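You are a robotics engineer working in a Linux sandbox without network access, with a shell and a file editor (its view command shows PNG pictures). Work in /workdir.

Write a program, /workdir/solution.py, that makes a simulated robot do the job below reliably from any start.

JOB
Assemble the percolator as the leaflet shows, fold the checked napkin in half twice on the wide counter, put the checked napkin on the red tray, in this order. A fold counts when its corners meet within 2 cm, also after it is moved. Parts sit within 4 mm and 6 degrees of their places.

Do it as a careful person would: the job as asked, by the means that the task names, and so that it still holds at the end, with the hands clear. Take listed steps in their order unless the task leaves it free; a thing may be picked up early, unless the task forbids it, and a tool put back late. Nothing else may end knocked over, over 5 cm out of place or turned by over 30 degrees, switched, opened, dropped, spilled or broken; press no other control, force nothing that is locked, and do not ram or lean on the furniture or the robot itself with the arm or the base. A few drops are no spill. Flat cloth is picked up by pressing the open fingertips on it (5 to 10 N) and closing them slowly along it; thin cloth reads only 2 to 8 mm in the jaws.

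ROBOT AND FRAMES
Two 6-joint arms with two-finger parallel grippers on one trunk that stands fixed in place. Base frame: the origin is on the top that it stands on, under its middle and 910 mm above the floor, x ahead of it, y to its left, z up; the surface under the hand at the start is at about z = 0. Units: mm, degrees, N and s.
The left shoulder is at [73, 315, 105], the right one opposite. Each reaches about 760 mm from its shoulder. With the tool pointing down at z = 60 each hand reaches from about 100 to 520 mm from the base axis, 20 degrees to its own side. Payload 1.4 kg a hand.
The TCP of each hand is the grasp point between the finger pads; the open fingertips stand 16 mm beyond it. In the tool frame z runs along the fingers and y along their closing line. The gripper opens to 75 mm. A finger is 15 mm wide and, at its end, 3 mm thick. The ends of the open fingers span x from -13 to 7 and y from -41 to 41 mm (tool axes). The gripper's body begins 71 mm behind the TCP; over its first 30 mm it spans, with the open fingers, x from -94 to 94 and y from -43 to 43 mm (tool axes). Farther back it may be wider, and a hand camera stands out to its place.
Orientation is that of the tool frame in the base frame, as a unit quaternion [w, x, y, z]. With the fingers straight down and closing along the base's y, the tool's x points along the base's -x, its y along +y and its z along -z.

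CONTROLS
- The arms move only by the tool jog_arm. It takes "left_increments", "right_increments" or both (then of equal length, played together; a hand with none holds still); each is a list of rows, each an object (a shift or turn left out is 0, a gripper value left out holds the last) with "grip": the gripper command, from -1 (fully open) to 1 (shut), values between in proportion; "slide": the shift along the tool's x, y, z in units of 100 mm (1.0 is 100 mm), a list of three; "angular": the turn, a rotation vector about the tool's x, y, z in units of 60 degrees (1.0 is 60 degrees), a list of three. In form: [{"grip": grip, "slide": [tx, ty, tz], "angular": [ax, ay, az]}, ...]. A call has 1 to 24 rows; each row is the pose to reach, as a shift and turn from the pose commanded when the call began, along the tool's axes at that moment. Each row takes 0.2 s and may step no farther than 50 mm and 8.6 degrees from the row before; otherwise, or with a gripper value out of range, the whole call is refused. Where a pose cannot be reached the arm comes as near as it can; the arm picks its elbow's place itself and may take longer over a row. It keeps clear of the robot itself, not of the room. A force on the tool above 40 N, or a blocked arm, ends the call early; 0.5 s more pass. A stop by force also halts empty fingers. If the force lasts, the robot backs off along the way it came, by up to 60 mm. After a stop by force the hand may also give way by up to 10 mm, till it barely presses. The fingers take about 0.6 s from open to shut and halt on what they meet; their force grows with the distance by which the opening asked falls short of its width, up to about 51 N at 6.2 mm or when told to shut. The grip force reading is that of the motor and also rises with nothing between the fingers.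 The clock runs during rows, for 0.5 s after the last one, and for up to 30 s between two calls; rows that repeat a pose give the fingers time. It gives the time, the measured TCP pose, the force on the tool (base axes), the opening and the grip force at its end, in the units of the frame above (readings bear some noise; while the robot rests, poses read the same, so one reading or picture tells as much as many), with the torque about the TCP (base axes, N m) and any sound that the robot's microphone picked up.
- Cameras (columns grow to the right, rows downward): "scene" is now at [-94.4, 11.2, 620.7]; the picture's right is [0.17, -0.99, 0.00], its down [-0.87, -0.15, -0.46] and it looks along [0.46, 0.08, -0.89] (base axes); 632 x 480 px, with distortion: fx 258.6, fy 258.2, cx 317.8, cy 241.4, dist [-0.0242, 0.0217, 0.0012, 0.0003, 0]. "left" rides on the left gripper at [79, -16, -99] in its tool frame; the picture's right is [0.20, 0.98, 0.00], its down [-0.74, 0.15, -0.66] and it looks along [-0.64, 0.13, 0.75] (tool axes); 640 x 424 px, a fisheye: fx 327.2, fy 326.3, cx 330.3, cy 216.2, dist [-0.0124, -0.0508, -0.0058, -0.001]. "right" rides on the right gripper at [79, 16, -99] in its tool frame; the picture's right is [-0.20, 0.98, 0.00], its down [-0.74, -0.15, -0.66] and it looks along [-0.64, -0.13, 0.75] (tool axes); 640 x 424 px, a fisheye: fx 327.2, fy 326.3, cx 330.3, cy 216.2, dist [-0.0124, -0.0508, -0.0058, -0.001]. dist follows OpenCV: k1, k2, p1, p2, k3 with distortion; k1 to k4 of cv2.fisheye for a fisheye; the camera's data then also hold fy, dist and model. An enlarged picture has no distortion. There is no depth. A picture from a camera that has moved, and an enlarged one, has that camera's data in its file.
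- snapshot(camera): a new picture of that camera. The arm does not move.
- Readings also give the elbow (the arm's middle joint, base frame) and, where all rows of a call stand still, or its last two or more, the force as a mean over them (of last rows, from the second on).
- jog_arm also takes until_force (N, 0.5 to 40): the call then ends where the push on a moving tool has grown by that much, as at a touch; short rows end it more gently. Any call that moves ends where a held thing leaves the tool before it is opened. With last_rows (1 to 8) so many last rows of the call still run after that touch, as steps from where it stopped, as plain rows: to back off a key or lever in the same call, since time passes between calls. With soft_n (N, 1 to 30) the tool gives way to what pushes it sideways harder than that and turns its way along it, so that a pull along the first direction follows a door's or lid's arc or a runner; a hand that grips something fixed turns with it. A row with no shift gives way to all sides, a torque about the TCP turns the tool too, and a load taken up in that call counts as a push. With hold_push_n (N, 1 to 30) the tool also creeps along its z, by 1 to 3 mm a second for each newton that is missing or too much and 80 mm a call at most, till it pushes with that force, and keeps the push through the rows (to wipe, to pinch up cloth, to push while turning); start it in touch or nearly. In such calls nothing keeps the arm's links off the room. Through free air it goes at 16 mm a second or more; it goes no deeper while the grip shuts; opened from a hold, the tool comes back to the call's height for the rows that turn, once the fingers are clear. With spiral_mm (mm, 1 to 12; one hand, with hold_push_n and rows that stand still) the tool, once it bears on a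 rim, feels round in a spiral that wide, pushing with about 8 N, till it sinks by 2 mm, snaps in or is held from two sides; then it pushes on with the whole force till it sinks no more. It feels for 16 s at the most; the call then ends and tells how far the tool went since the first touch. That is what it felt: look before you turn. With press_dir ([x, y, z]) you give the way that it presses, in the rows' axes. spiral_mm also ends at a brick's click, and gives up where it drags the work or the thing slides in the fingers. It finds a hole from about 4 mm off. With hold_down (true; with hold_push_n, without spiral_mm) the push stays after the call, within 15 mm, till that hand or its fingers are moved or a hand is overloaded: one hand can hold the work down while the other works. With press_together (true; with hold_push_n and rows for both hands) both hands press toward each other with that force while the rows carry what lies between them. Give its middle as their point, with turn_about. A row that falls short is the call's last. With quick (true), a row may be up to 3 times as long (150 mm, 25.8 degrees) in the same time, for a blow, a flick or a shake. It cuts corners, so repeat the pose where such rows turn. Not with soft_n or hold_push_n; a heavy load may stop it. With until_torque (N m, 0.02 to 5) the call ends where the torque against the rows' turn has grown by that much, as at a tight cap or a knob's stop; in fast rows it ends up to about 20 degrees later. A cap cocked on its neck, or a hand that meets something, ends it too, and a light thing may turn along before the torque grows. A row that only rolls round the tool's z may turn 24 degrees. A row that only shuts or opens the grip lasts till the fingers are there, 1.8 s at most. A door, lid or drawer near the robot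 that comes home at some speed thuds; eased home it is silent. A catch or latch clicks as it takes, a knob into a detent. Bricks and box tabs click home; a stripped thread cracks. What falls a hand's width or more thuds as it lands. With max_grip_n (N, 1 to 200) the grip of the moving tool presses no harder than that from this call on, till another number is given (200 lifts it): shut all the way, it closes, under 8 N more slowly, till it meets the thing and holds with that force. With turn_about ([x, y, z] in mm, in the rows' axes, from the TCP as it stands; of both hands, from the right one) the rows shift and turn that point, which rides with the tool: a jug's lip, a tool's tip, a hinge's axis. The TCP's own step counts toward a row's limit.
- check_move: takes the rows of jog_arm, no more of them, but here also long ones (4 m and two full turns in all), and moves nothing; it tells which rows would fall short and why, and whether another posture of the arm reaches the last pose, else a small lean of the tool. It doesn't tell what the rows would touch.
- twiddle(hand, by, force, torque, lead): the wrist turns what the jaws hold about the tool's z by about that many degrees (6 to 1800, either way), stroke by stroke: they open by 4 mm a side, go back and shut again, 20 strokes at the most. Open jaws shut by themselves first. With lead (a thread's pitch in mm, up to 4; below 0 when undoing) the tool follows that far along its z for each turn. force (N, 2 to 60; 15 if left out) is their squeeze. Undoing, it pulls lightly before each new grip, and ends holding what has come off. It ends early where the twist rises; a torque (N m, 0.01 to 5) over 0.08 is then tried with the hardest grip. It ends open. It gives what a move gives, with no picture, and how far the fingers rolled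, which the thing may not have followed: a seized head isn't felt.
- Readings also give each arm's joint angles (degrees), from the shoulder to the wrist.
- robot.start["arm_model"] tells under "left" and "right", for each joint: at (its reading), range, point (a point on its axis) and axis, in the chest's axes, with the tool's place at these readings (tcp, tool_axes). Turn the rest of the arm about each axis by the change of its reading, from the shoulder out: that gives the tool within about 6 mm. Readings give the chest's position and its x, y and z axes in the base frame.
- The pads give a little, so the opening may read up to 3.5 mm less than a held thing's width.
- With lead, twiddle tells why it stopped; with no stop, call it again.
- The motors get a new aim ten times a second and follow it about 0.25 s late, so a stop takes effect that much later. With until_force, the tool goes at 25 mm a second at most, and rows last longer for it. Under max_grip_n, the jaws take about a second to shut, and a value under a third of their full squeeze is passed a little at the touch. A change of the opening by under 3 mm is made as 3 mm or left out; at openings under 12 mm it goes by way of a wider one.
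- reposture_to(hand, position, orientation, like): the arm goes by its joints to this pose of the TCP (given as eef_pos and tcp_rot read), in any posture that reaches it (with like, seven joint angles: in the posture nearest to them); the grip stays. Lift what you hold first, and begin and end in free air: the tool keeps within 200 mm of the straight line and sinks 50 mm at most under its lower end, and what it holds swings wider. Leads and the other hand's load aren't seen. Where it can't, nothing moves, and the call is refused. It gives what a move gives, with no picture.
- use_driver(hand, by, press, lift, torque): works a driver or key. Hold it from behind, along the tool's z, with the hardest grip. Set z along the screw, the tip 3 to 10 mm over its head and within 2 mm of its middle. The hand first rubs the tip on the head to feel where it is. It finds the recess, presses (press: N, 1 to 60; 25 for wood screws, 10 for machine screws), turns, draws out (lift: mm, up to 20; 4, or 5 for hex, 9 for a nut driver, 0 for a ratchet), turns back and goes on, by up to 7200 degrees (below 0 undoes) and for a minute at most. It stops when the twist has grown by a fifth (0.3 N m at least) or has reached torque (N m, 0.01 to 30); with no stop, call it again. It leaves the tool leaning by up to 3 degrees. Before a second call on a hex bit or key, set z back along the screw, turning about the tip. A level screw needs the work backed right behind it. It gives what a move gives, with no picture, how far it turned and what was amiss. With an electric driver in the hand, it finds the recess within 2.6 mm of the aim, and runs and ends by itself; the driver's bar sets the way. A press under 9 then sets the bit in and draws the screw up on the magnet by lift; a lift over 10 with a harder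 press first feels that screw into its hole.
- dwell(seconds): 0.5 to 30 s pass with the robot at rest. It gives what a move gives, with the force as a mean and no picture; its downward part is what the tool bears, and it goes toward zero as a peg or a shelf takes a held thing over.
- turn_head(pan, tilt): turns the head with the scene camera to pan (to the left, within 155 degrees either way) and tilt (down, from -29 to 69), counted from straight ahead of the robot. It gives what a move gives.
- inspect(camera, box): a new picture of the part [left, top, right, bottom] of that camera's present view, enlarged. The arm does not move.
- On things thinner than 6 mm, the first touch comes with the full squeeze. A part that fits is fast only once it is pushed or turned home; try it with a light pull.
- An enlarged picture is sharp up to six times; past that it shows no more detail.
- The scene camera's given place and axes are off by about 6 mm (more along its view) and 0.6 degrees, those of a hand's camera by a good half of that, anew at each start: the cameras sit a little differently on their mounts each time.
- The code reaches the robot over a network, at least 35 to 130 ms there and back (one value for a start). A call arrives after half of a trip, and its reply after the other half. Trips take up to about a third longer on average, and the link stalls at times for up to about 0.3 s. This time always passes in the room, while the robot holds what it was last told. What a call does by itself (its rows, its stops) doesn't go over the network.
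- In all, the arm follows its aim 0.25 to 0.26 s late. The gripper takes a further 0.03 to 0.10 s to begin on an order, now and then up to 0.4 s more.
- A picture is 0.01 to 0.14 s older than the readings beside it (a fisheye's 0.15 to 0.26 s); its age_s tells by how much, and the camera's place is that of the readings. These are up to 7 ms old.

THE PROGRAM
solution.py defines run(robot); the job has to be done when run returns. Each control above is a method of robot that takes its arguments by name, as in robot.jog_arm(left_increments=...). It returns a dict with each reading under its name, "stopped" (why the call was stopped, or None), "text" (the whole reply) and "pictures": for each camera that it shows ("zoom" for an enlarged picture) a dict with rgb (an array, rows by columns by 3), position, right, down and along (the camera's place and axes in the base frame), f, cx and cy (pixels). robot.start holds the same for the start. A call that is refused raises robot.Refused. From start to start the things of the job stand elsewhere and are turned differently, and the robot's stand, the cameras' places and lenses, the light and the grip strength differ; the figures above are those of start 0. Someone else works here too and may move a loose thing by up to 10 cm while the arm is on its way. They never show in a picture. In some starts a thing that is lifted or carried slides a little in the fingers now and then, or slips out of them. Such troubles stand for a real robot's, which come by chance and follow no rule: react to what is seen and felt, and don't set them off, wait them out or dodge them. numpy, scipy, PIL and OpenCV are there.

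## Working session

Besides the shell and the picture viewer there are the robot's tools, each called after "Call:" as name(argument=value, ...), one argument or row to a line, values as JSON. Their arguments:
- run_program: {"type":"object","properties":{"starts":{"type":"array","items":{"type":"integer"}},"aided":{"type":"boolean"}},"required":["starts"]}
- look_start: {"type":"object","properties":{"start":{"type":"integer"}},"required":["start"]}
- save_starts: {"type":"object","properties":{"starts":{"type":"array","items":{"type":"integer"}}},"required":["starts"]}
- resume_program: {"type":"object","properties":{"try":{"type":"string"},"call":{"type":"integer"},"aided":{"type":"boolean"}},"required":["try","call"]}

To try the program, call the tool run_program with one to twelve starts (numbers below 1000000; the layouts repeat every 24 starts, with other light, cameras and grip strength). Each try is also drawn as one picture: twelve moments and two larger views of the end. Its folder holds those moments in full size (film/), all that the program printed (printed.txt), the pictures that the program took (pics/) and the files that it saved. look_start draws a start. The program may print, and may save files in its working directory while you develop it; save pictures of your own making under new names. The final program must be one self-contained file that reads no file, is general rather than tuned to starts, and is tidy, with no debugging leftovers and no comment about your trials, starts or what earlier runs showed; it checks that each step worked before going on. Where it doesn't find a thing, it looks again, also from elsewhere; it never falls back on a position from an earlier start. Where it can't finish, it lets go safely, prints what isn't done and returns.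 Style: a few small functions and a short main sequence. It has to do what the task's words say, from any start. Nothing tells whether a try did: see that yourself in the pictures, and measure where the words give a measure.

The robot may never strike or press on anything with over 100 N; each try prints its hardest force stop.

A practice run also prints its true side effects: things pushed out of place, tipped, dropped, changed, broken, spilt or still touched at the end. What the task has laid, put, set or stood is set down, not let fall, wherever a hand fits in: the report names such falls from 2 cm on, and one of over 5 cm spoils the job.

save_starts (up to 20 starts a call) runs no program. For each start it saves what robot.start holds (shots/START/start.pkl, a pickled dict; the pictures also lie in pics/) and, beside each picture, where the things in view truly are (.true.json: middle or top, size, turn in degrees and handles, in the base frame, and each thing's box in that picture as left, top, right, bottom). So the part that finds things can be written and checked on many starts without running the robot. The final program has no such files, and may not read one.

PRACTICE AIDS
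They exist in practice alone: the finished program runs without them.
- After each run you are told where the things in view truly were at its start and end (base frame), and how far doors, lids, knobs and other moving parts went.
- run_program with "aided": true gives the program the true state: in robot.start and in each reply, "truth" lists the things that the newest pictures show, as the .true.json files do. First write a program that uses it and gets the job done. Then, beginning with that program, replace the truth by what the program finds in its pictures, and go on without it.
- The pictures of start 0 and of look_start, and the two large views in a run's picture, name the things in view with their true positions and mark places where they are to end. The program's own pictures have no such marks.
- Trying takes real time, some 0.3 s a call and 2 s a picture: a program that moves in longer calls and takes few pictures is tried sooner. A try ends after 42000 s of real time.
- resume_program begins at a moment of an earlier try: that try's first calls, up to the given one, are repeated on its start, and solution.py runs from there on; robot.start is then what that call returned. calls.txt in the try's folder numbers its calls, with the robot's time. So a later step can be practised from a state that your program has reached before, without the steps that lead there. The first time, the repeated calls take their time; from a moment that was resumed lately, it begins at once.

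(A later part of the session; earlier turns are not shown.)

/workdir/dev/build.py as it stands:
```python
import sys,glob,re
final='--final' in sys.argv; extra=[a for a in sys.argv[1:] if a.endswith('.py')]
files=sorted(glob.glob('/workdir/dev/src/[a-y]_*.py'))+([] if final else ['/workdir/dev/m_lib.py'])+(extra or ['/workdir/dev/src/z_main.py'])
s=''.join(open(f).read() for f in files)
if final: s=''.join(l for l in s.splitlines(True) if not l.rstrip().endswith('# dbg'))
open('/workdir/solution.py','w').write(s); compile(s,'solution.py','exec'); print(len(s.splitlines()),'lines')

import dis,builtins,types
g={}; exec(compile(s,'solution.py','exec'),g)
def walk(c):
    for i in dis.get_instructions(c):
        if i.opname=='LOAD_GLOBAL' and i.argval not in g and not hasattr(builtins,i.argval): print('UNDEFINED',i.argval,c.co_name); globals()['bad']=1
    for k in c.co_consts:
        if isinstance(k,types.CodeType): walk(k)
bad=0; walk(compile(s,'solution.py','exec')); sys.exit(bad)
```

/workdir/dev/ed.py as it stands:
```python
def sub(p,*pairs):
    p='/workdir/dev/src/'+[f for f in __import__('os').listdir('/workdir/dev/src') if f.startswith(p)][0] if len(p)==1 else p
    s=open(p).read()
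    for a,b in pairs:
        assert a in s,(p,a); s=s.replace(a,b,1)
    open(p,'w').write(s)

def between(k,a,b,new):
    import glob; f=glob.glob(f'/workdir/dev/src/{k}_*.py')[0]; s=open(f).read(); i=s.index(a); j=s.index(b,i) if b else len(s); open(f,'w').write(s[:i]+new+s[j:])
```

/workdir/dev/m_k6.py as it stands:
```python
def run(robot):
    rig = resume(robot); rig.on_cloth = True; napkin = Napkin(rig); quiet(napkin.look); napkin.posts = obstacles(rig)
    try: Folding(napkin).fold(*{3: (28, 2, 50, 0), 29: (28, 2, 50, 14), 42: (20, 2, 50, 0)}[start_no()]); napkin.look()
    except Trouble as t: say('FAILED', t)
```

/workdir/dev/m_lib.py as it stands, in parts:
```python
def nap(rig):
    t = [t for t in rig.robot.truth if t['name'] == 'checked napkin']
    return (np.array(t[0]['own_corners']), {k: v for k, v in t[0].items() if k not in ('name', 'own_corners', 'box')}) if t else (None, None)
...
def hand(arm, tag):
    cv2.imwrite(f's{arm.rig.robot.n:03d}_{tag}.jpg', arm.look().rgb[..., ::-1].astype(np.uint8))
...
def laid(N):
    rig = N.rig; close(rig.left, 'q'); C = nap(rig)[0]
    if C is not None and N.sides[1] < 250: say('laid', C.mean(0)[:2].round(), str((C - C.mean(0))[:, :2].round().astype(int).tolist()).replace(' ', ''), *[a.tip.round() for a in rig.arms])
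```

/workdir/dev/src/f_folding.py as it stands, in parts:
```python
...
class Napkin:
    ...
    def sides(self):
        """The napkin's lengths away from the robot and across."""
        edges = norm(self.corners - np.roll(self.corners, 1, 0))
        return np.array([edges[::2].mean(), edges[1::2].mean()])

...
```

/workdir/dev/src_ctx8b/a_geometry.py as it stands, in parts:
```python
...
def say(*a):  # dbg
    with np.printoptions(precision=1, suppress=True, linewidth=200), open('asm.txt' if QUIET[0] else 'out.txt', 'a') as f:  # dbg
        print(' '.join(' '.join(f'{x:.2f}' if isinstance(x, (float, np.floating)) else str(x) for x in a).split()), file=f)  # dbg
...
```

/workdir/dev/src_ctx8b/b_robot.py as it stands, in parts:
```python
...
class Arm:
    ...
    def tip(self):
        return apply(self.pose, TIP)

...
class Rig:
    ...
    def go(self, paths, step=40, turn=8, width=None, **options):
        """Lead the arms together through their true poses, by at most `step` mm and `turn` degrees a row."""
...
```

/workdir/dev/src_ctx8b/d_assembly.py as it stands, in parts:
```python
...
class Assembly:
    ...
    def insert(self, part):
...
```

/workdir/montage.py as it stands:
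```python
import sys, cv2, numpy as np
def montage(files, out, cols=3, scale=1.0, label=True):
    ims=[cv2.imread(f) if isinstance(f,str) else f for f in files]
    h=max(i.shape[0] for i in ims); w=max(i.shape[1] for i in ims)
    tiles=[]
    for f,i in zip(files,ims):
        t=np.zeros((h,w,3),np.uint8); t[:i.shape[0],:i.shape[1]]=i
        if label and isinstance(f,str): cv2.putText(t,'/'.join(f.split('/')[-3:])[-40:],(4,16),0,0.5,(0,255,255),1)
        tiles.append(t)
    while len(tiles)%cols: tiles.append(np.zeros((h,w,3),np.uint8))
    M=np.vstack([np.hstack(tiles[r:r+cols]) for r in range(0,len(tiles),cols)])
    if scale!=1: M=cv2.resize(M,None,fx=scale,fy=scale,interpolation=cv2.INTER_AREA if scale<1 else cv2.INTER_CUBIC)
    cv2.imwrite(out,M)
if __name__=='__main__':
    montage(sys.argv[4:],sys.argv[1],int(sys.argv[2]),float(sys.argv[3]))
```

```bash
cd /workdir; cat runs/059*/out.txt runs/06[01]*/out.txt | grep -v -E "^stances" | cut -c1-130
```

```text
level [-12 -16 0 -13 -8 -12 0 0] [0 21 16 0 0]
pinch 4.50 4.90
tent 161-167 127-112 z 28 39 # 31
tight 0 13 [30. 40. 0.] [20. 40. 0.] 14.94
laid [ 415. -168.] [[1,-8],[48,-143],[-26,87],[-22,65]] [ 273. -138. 28.] [ 285. -246. 17.]
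laid [ 412. -170.] [[3,-8],[50,-139],[-32,84],[-22,64]] [ 288. -108. 19.] [ 296. -274. 19.]
look [ 389. -229.] 22 [112. 288.] gaps 139 98 76 22 [[-6,-139],[2,-22]] z 34 # 40
level [-20 -19 -9 -16 0 -21 0 -25 0] [-19 28 25 -15 22 -19 -15 18 0 9 14 0 10 9 0]
pinch 4.90 1.70
tent 168-161 139-119 z 29 46 # 44
tight 0 13 [35. 40. 0.] [15. 40. 0.] 14.39
laid [ 415. -194.] [[-55,-61],[49,-98],[14,74],[-9,85]] [ 274. -141. 23.] [ 283. -260. 17.]
laid [ 414. -193.] [[-53,-63],[45,-94],[14,73],[-6,84]] [ 289. -122. 22.] [ 293. -277. 22.]
look [ 368. -217.] 0 [156. 211.] gaps 103 152 154 170 185 23 [[-53,-63],[45,-94],[14,73],[-6,84]] z 44 # 53
level [-12 -16 -17 -10 0 0 0] [-11 -15 18 -9 -12 22 0 10 0 0]
pinch 2.10 3.00
tent 140-167 137-155 z 20 41 # 35
tight 0 13 [30. 40. 0.] [20. 40. 0.] 18.84
laid [ 376. -178.] [[-30,23],[38,-16],[38,-3],[-44,-5]] [ 277. -174. 26.] [ 286. -302. 13.]
laid [ 370. -180.] [[-34,18],[40,-10],[38,4],[-45,-12]] [ 291. -147. 21.] [ 298. -324. 19.]
look [ 360. -267.] 2 [142. 168.] gaps 79 73 31 14 85 84 [[-33,19],[40,-12],[38,3],[-45,-10]] z 46 # 44
```

View /workdir/pics/m.png

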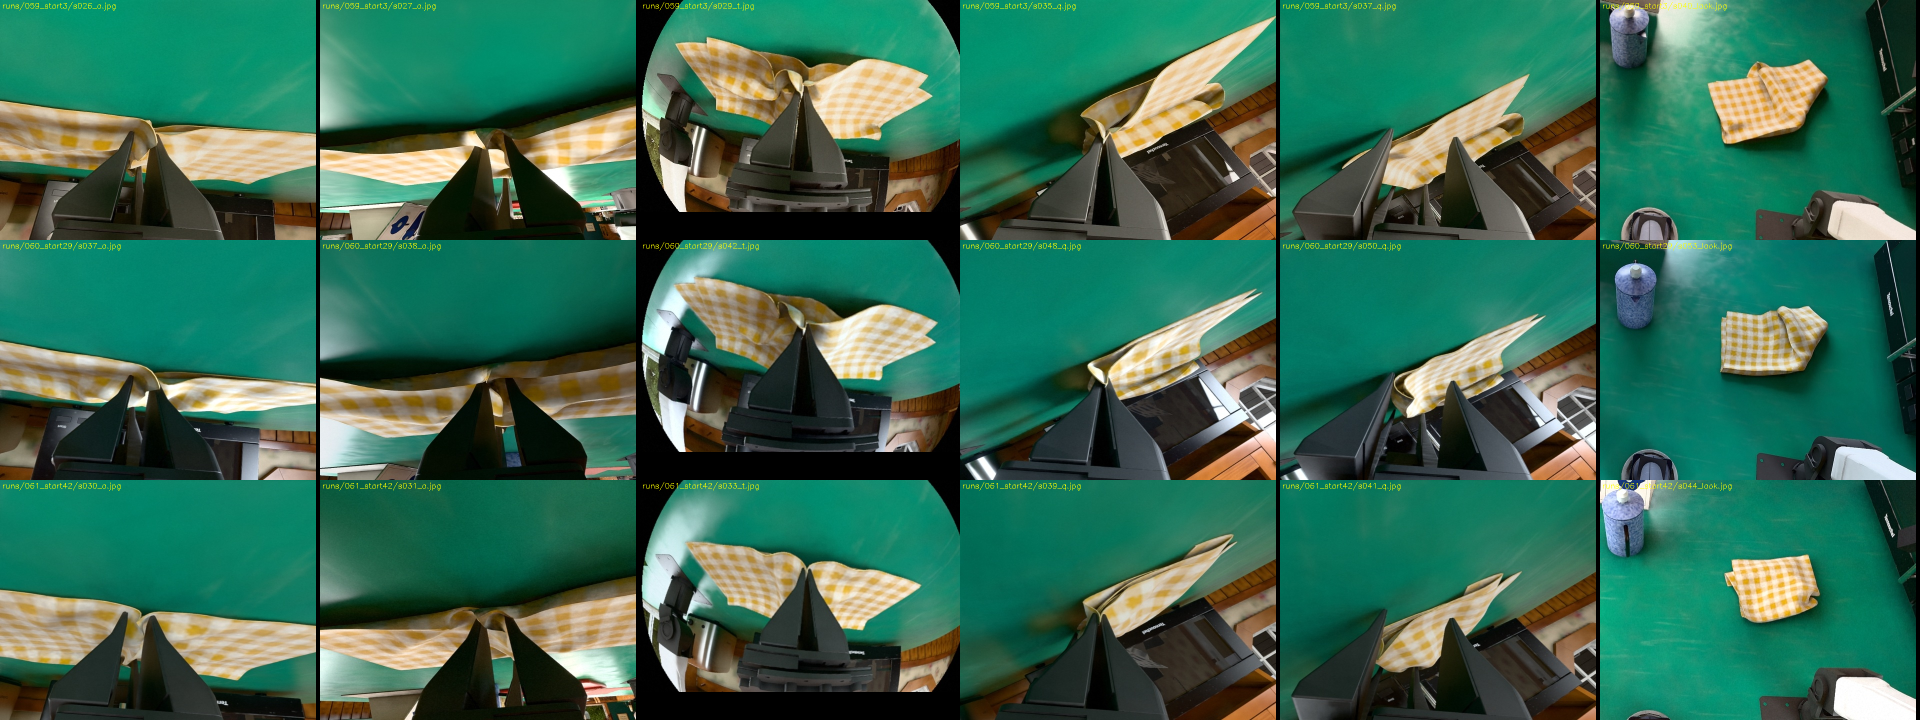

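```bash
cd /workdir
cat > /tmp/e.py <<'E'
import sys; sys.path.insert(0,'/workdir/dev')
from ed import sub, between
sub('f',("[(hang + 45, hang + 20, 30), (hang + 5, hang - 12, 30), (hang - 35, hang - 40, 30),","[(hang + 45, hang + 20, 40), (hang + 25, hang, 40), (hang - 20, hang - 20, 40), (hang - 60, hang - 52, 40),"),
("        rig.go({arm: path[1:] for arm, path in paths.items()}, step=15)\n","        hung(napkin)  # dbg\n        rig.go({arm: path[1:] for arm, path in paths.items()}, step=15)\n"),
("            if room < 8 or height < 15: say(","            if room < 8: say("),
("        rig.go(opened, step=8, width=38)\n        laid(self.napkin)  # dbg\n","        rig.go(opened, step=8, width=38)\n"))
E
python3 /tmp/e.py; cat >> dev/m_lib.py <<'E'
def hung(N):
    rig = N.rig
    if N.sides[1] > 250: return
    hand(rig.left, 'h'); C = nap(rig)[0]
    if C is not None: say('hung', str((C - rig.left.tip).round().astype(int).tolist()).replace(' ', ''), round(rig.left.tip[2]))
E
sed -i 's/{3: (28, 2, 50, 0), 29: (28, 2, 50, 14), 42: (20, 2, 50, 0)}/{3: (24, 9, 52, 0), 29: (24, 9, 52, 0), 42: (24, 9, 52, 0)}/' dev/m_k6.py; python3 dev/build.py dev/m_k6.py
cat > f2.sh <<'E'
#!/bin/bash
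# f2.sh dirs... : logs and fold-2 pictures
for d in "$@"; do echo "= $d"; grep -v -E "${V:-^stances|^level|^mount}" $d/out.txt | cut -c1-130; done
python3 montage.py pics/m.png 7 0.42 $(for d in "$@"; do ls $d/s[0-9]*.jpg | grep -E '_[othq].jpg|look' | grep -A1 -E '_[othq].jpg' | grep -v '^--' | tail -7; done)
E
chmod +x f2.sh
```

```text
1383 lines
```

Call:
resume_program(
  try="058_start3",
  call=244,
  aided=true,
)

```text
start 3: the program ran to its end; ended at 390 s after 45 calls; force stops 0; side effects: none; picture: runs/062_start3/film.png
truly, at the start (base frame, mm): percolator middle [441.0, 120.0, 58.0], turned -131.0 degrees; pump stem middle [281.0, 349.0, 56.0], turned -178.0 degrees; coil spring middle [343.0, 408.0, 12.0], turned -178.0 degrees; coffee strainer middle [407.0, 349.0, 22.0], turned -178.0 degrees; spreader disc middle [402.0, 480.0, 10.0], turned -178.0 degrees; percolator lid middle [278.0, 467.0, 24.0], turned -178.0 degrees; checked napkin middle [392.0, -166.0, 0.0], its own corners [[164.0, -63.0, 1.0], [288.0, -384.0, 1.0], [609.0, -266.0, 1.0], [486.0, 54.0, 1.0]], 100% lying open; wide counter top [400.0, 70.0, 0.0], turned -90.0 degrees; red tray top [339.0, 412.0, 4.0], turned -178.0 degrees; red tray middle [339.0, 412.0, 6.0], turned -178.0 degrees; microwave door middle [481.0, -493.0, 144.0], turned to 0.0 degrees (shut 0.0, open 100.0); microwave time dial middle [236.0, -468.0, 149.0], turned to 0.0 degrees (shut 0.0, open 330.0); microwave stop button middle [258.0, -477.0, 47.0], slid to -0.0 (shut 0.0, open 2.0); microwave start button middle [214.0, -477.0, 47.0], slid to -0.0 (shut 0.0, open 2.0); orange t-shirt middle [195.0, 794.0, 2.0], its own corners (two of the hem, then the upper outer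 ends) [[362.0, 1025.0, 2.0], [29.0, 1025.0, 2.0], [-57.0, 679.0, 3.0], [447.0, 679.0, 3.0]], the middle of its top edge [195.0, 591.0, 2.0], 100% lying open; microwave turntable middle [472.0, -663.0, 49.0], turned to 0.0 degrees (shut 0.0, open 90.0)
truly, at the end (base frame, mm): percolator middle [440.0, 120.0, 58.0], turned -132.0 degrees; percolator lid middle [434.0, 113.0, 129.0], turned 121.0 degrees; checked napkin middle [349.0, -237.0, 11.0], its own corners [[383.0, -192.0, 1.0], [475.0, -281.0, 1.0], [410.0, -132.0, 1.0], [376.0, -128.0, 1.0]], 32% lying open; wide counter top [400.0, 70.0, 0.0], turned -90.0 degrees; red tray top [339.0, 412.0, 4.0], turned -178.0 degrees; microwave time dial middle [236.0, -468.0, 149.0], turned to 0.0 degrees (shut 0.0, open 330.0); microwave door middle [481.0, -493.0, 144.0], turned to 0.0 degrees (shut 0.0, open 100.0); microwave stop button middle [258.0, -477.0, 47.0], slid to -0.0 (shut 0.0, open 2.0); microwave start button middle [214.0, -477.0, 47.0], slid to -0.0 (shut 0.0, open 2.0); red tray middle [339.0, 412.0, 6.0], turned -178.0 degrees; glass dish middle [425.0, -678.0, 296.0], turned 180.0 degrees
truly, parts that move: microwave door turns from 0 (shut) to 100 (open) degrees: 0 at the start, 0 to 0 on the way, 0 at the end; microwave time dial turns from 0 (shut) to 330 (open) degrees: 0 at the start, 0 to 0 on the way, 0 at the end; microwave stop button slides from 0 (shut) to 2 (open) mm: -0 at the start, -0 to -0 on the way, -0 at the end; microwave start button slides from 0 (shut) to 2 (open) mm: -0 at the start, -0 to -0 on the way, -0 at the end; microwave turntable turns from 0 (shut) to 90 (open) degrees: 0 at the start, 0 to 0 on the way, 0 at the end; toaster cancel button slides from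 0 (shut) to 2 (open) mm: -0 at the start, -0 to -0 on the way, -0 at the end
```

Call:
resume_program(
  try="058_start29",
  call=285,
  aided=true,
)

```text
start 29: the program ran to its end; ended at 414 s after 49 calls; force stops 0; side effects: none; picture: runs/063_start29/film.png
truly, at the start (base frame, mm): percolator middle [386.0, 98.0, 58.0], turned -168.0 degrees; pump stem middle [278.0, 461.0, 56.0], turned 86.0 degrees; coil spring middle [329.0, 393.0, 12.0], turned 86.0 degrees; coffee strainer middle [263.0, 336.0, 22.0], turned 86.0 degrees; spreader disc middle [394.0, 326.0, 10.0], turned 86.0 degrees; percolator lid middle [395.0, 450.0, 24.0], turned 86.0 degrees; checked napkin middle [353.0, -197.0, 0.0], its own corners [[136.0, -73.0, 1.0], [228.0, -403.0, 1.0], [560.0, -318.0, 1.0], [468.0, 12.0, 1.0]], 100% lying open; wide counter top [400.0, 70.0, 0.0], turned -90.0 degrees; red tray top [333.0, 397.0, 4.0], turned 86.0 degrees; red tray middle [333.0, 397.0, 6.0], turned 86.0 degrees; microwave door middle [481.0, -493.0, 144.0], turned to 0.0 degrees (shut 0.0, open 100.0); microwave time dial middle [236.0, -468.0, 149.0], turned to 0.0 degrees (shut 0.0, open 330.0); microwave stop button middle [258.0, -477.0, 47.0], slid to -0.0 (shut 0.0, open 2.0); orange t-shirt middle [195.0, 794.0, 2.0], its own corners (two of the hem, then the upper outer ends) [[362.0, 1025.0, 2.0], [29.0, 1025.0, 2.0], [-57.0, 679.0, 3.0], [447.0, 679.0, 3.0]], the middle of its top edge [195.0, 591.0, 2.0], 100% lying open; microwave start button middle [214.0, -477.0, 47.0], slid to -0.0 (shut 0.0, open 2.0); microwave turntable middle [472.0, -663.0, 49.0], turned to 0.0 degrees (shut 0.0, open 90.0)
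truly, at the end (base frame, mm): percolator middle [386.0, 99.0, 58.0], turned -169.0 degrees; percolator lid middle [376.0, 97.0, 129.0], turned 29.0 degrees; checked napkin middle [365.0, -244.0, 11.0], its own corners [[391.0, -338.0, 1.0], [485.0, -294.0, 3.0], [425.0, -127.0, 2.0], [418.0, -132.0, 1.0]], 33% lying open; red tray top [333.0, 397.0, 4.0], turned 86.0 degrees; microwave time dial middle [236.0, -468.0, 149.0], turned to 0.0 degrees (shut 0.0, open 330.0); microwave door middle [481.0, -493.0, 144.0], turned to 0.0 degrees (shut 0.0, open 100.0); microwave stop button middle [258.0, -477.0, 47.0], slid to -0.0 (shut 0.0, open 2.0); red tray middle [333.0, 397.0, 6.0], turned 86.0 degrees; microwave start button middle [214.0, -477.0, 47.0], slid to -0.0 (shut 0.0, open 2.0); glass dish middle [425.0, -678.0, 296.0], turned 180.0 degrees
truly, parts that move: microwave door turns from 0 (shut) to 100 (open) degrees: 0 at the start, 0 to 0 on the way, 0 at the end; microwave time dial turns from 0 (shut) to 330 (open) degrees: 0 at the start, 0 to 0 on the way, 0 at the end; microwave stop button slides from 0 (shut) to 2 (open) mm: -0 at the start, -0 to -0 on the way, -0 at the end; microwave start button slides from 0 (shut) to 2 (open) mm: -0 at the start, -0 to -0 on the way, -0 at the end; microwave turntable turns from 0 (shut) to 90 (open) degrees: 0 at the start, 0 to 0 on the way, 0 at the end; toaster cancel button slides from 0 (shut) to 2 (open) mm: -0 at the start, -0 to -0 on the way, -0 at the end; toaster browning dial turns from 0 (shut) to 250 (open) degrees: 100 at the start, 100 to 100 on the way, 100 at the end
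```

```bash
cd /workdir; ./f2.sh runs/06[23]*
```

```text
= runs/062_start3
pinch 2.10 4.90
tent 158-165 142-157 z 22 37 # 36
hung [[-50,-56,-184],[23,-142,-184],[20,-11,-146],[-7,8,-159]] 185
laid [ 413. -183.] [[-29,-7],[50,-100],[4,48],[-26,58]] [ 275. -130. 21.] [ 284. -249. 17.]
look [ 388. -226.] 19 [126. 224.] gaps 128 66 64 163 182 34 [[-29,1],[30,-113],[15,49],[-16,64]] z 46 # 45
= runs/063_start29
pinch 6.40 7.00
tent 165-159 150-144 z 23 39 # 40
hung [[-72,-180,-181],[30,-131,-181],[27,-1,-150],[12,3,-158]] 182
laid [ 430. -224.] [[-42,-113],[50,-74],[0,96],[-8,91]] [ 277. -138. 22.] [ 284. -261. 15.]
look [ 362. -228.] -10 [174. 198.] gaps 104 177 175 9 [[-87,154],[-8,208]] z 47 # 49
```

```bash
cd /workdir && ls && wc -l dev/src/*
```

```text
crop.py
dev
f2.sh
layouts.txt
montage.py
pics
runs
see.sh
sh.py
shots
show.sh
solution.py
start0
  192 dev/src/a_geometry.py
  272 dev/src/b_robot.py
  168 dev/src/c_parts.py
  245 dev/src/d_assembly.py
  116 dev/src/e_cloth_vision.py
  213 dev/src/f_folding.py
  125 dev/src/g_delivery.py
   24 dev/src/z_main.py
 1355 total
```

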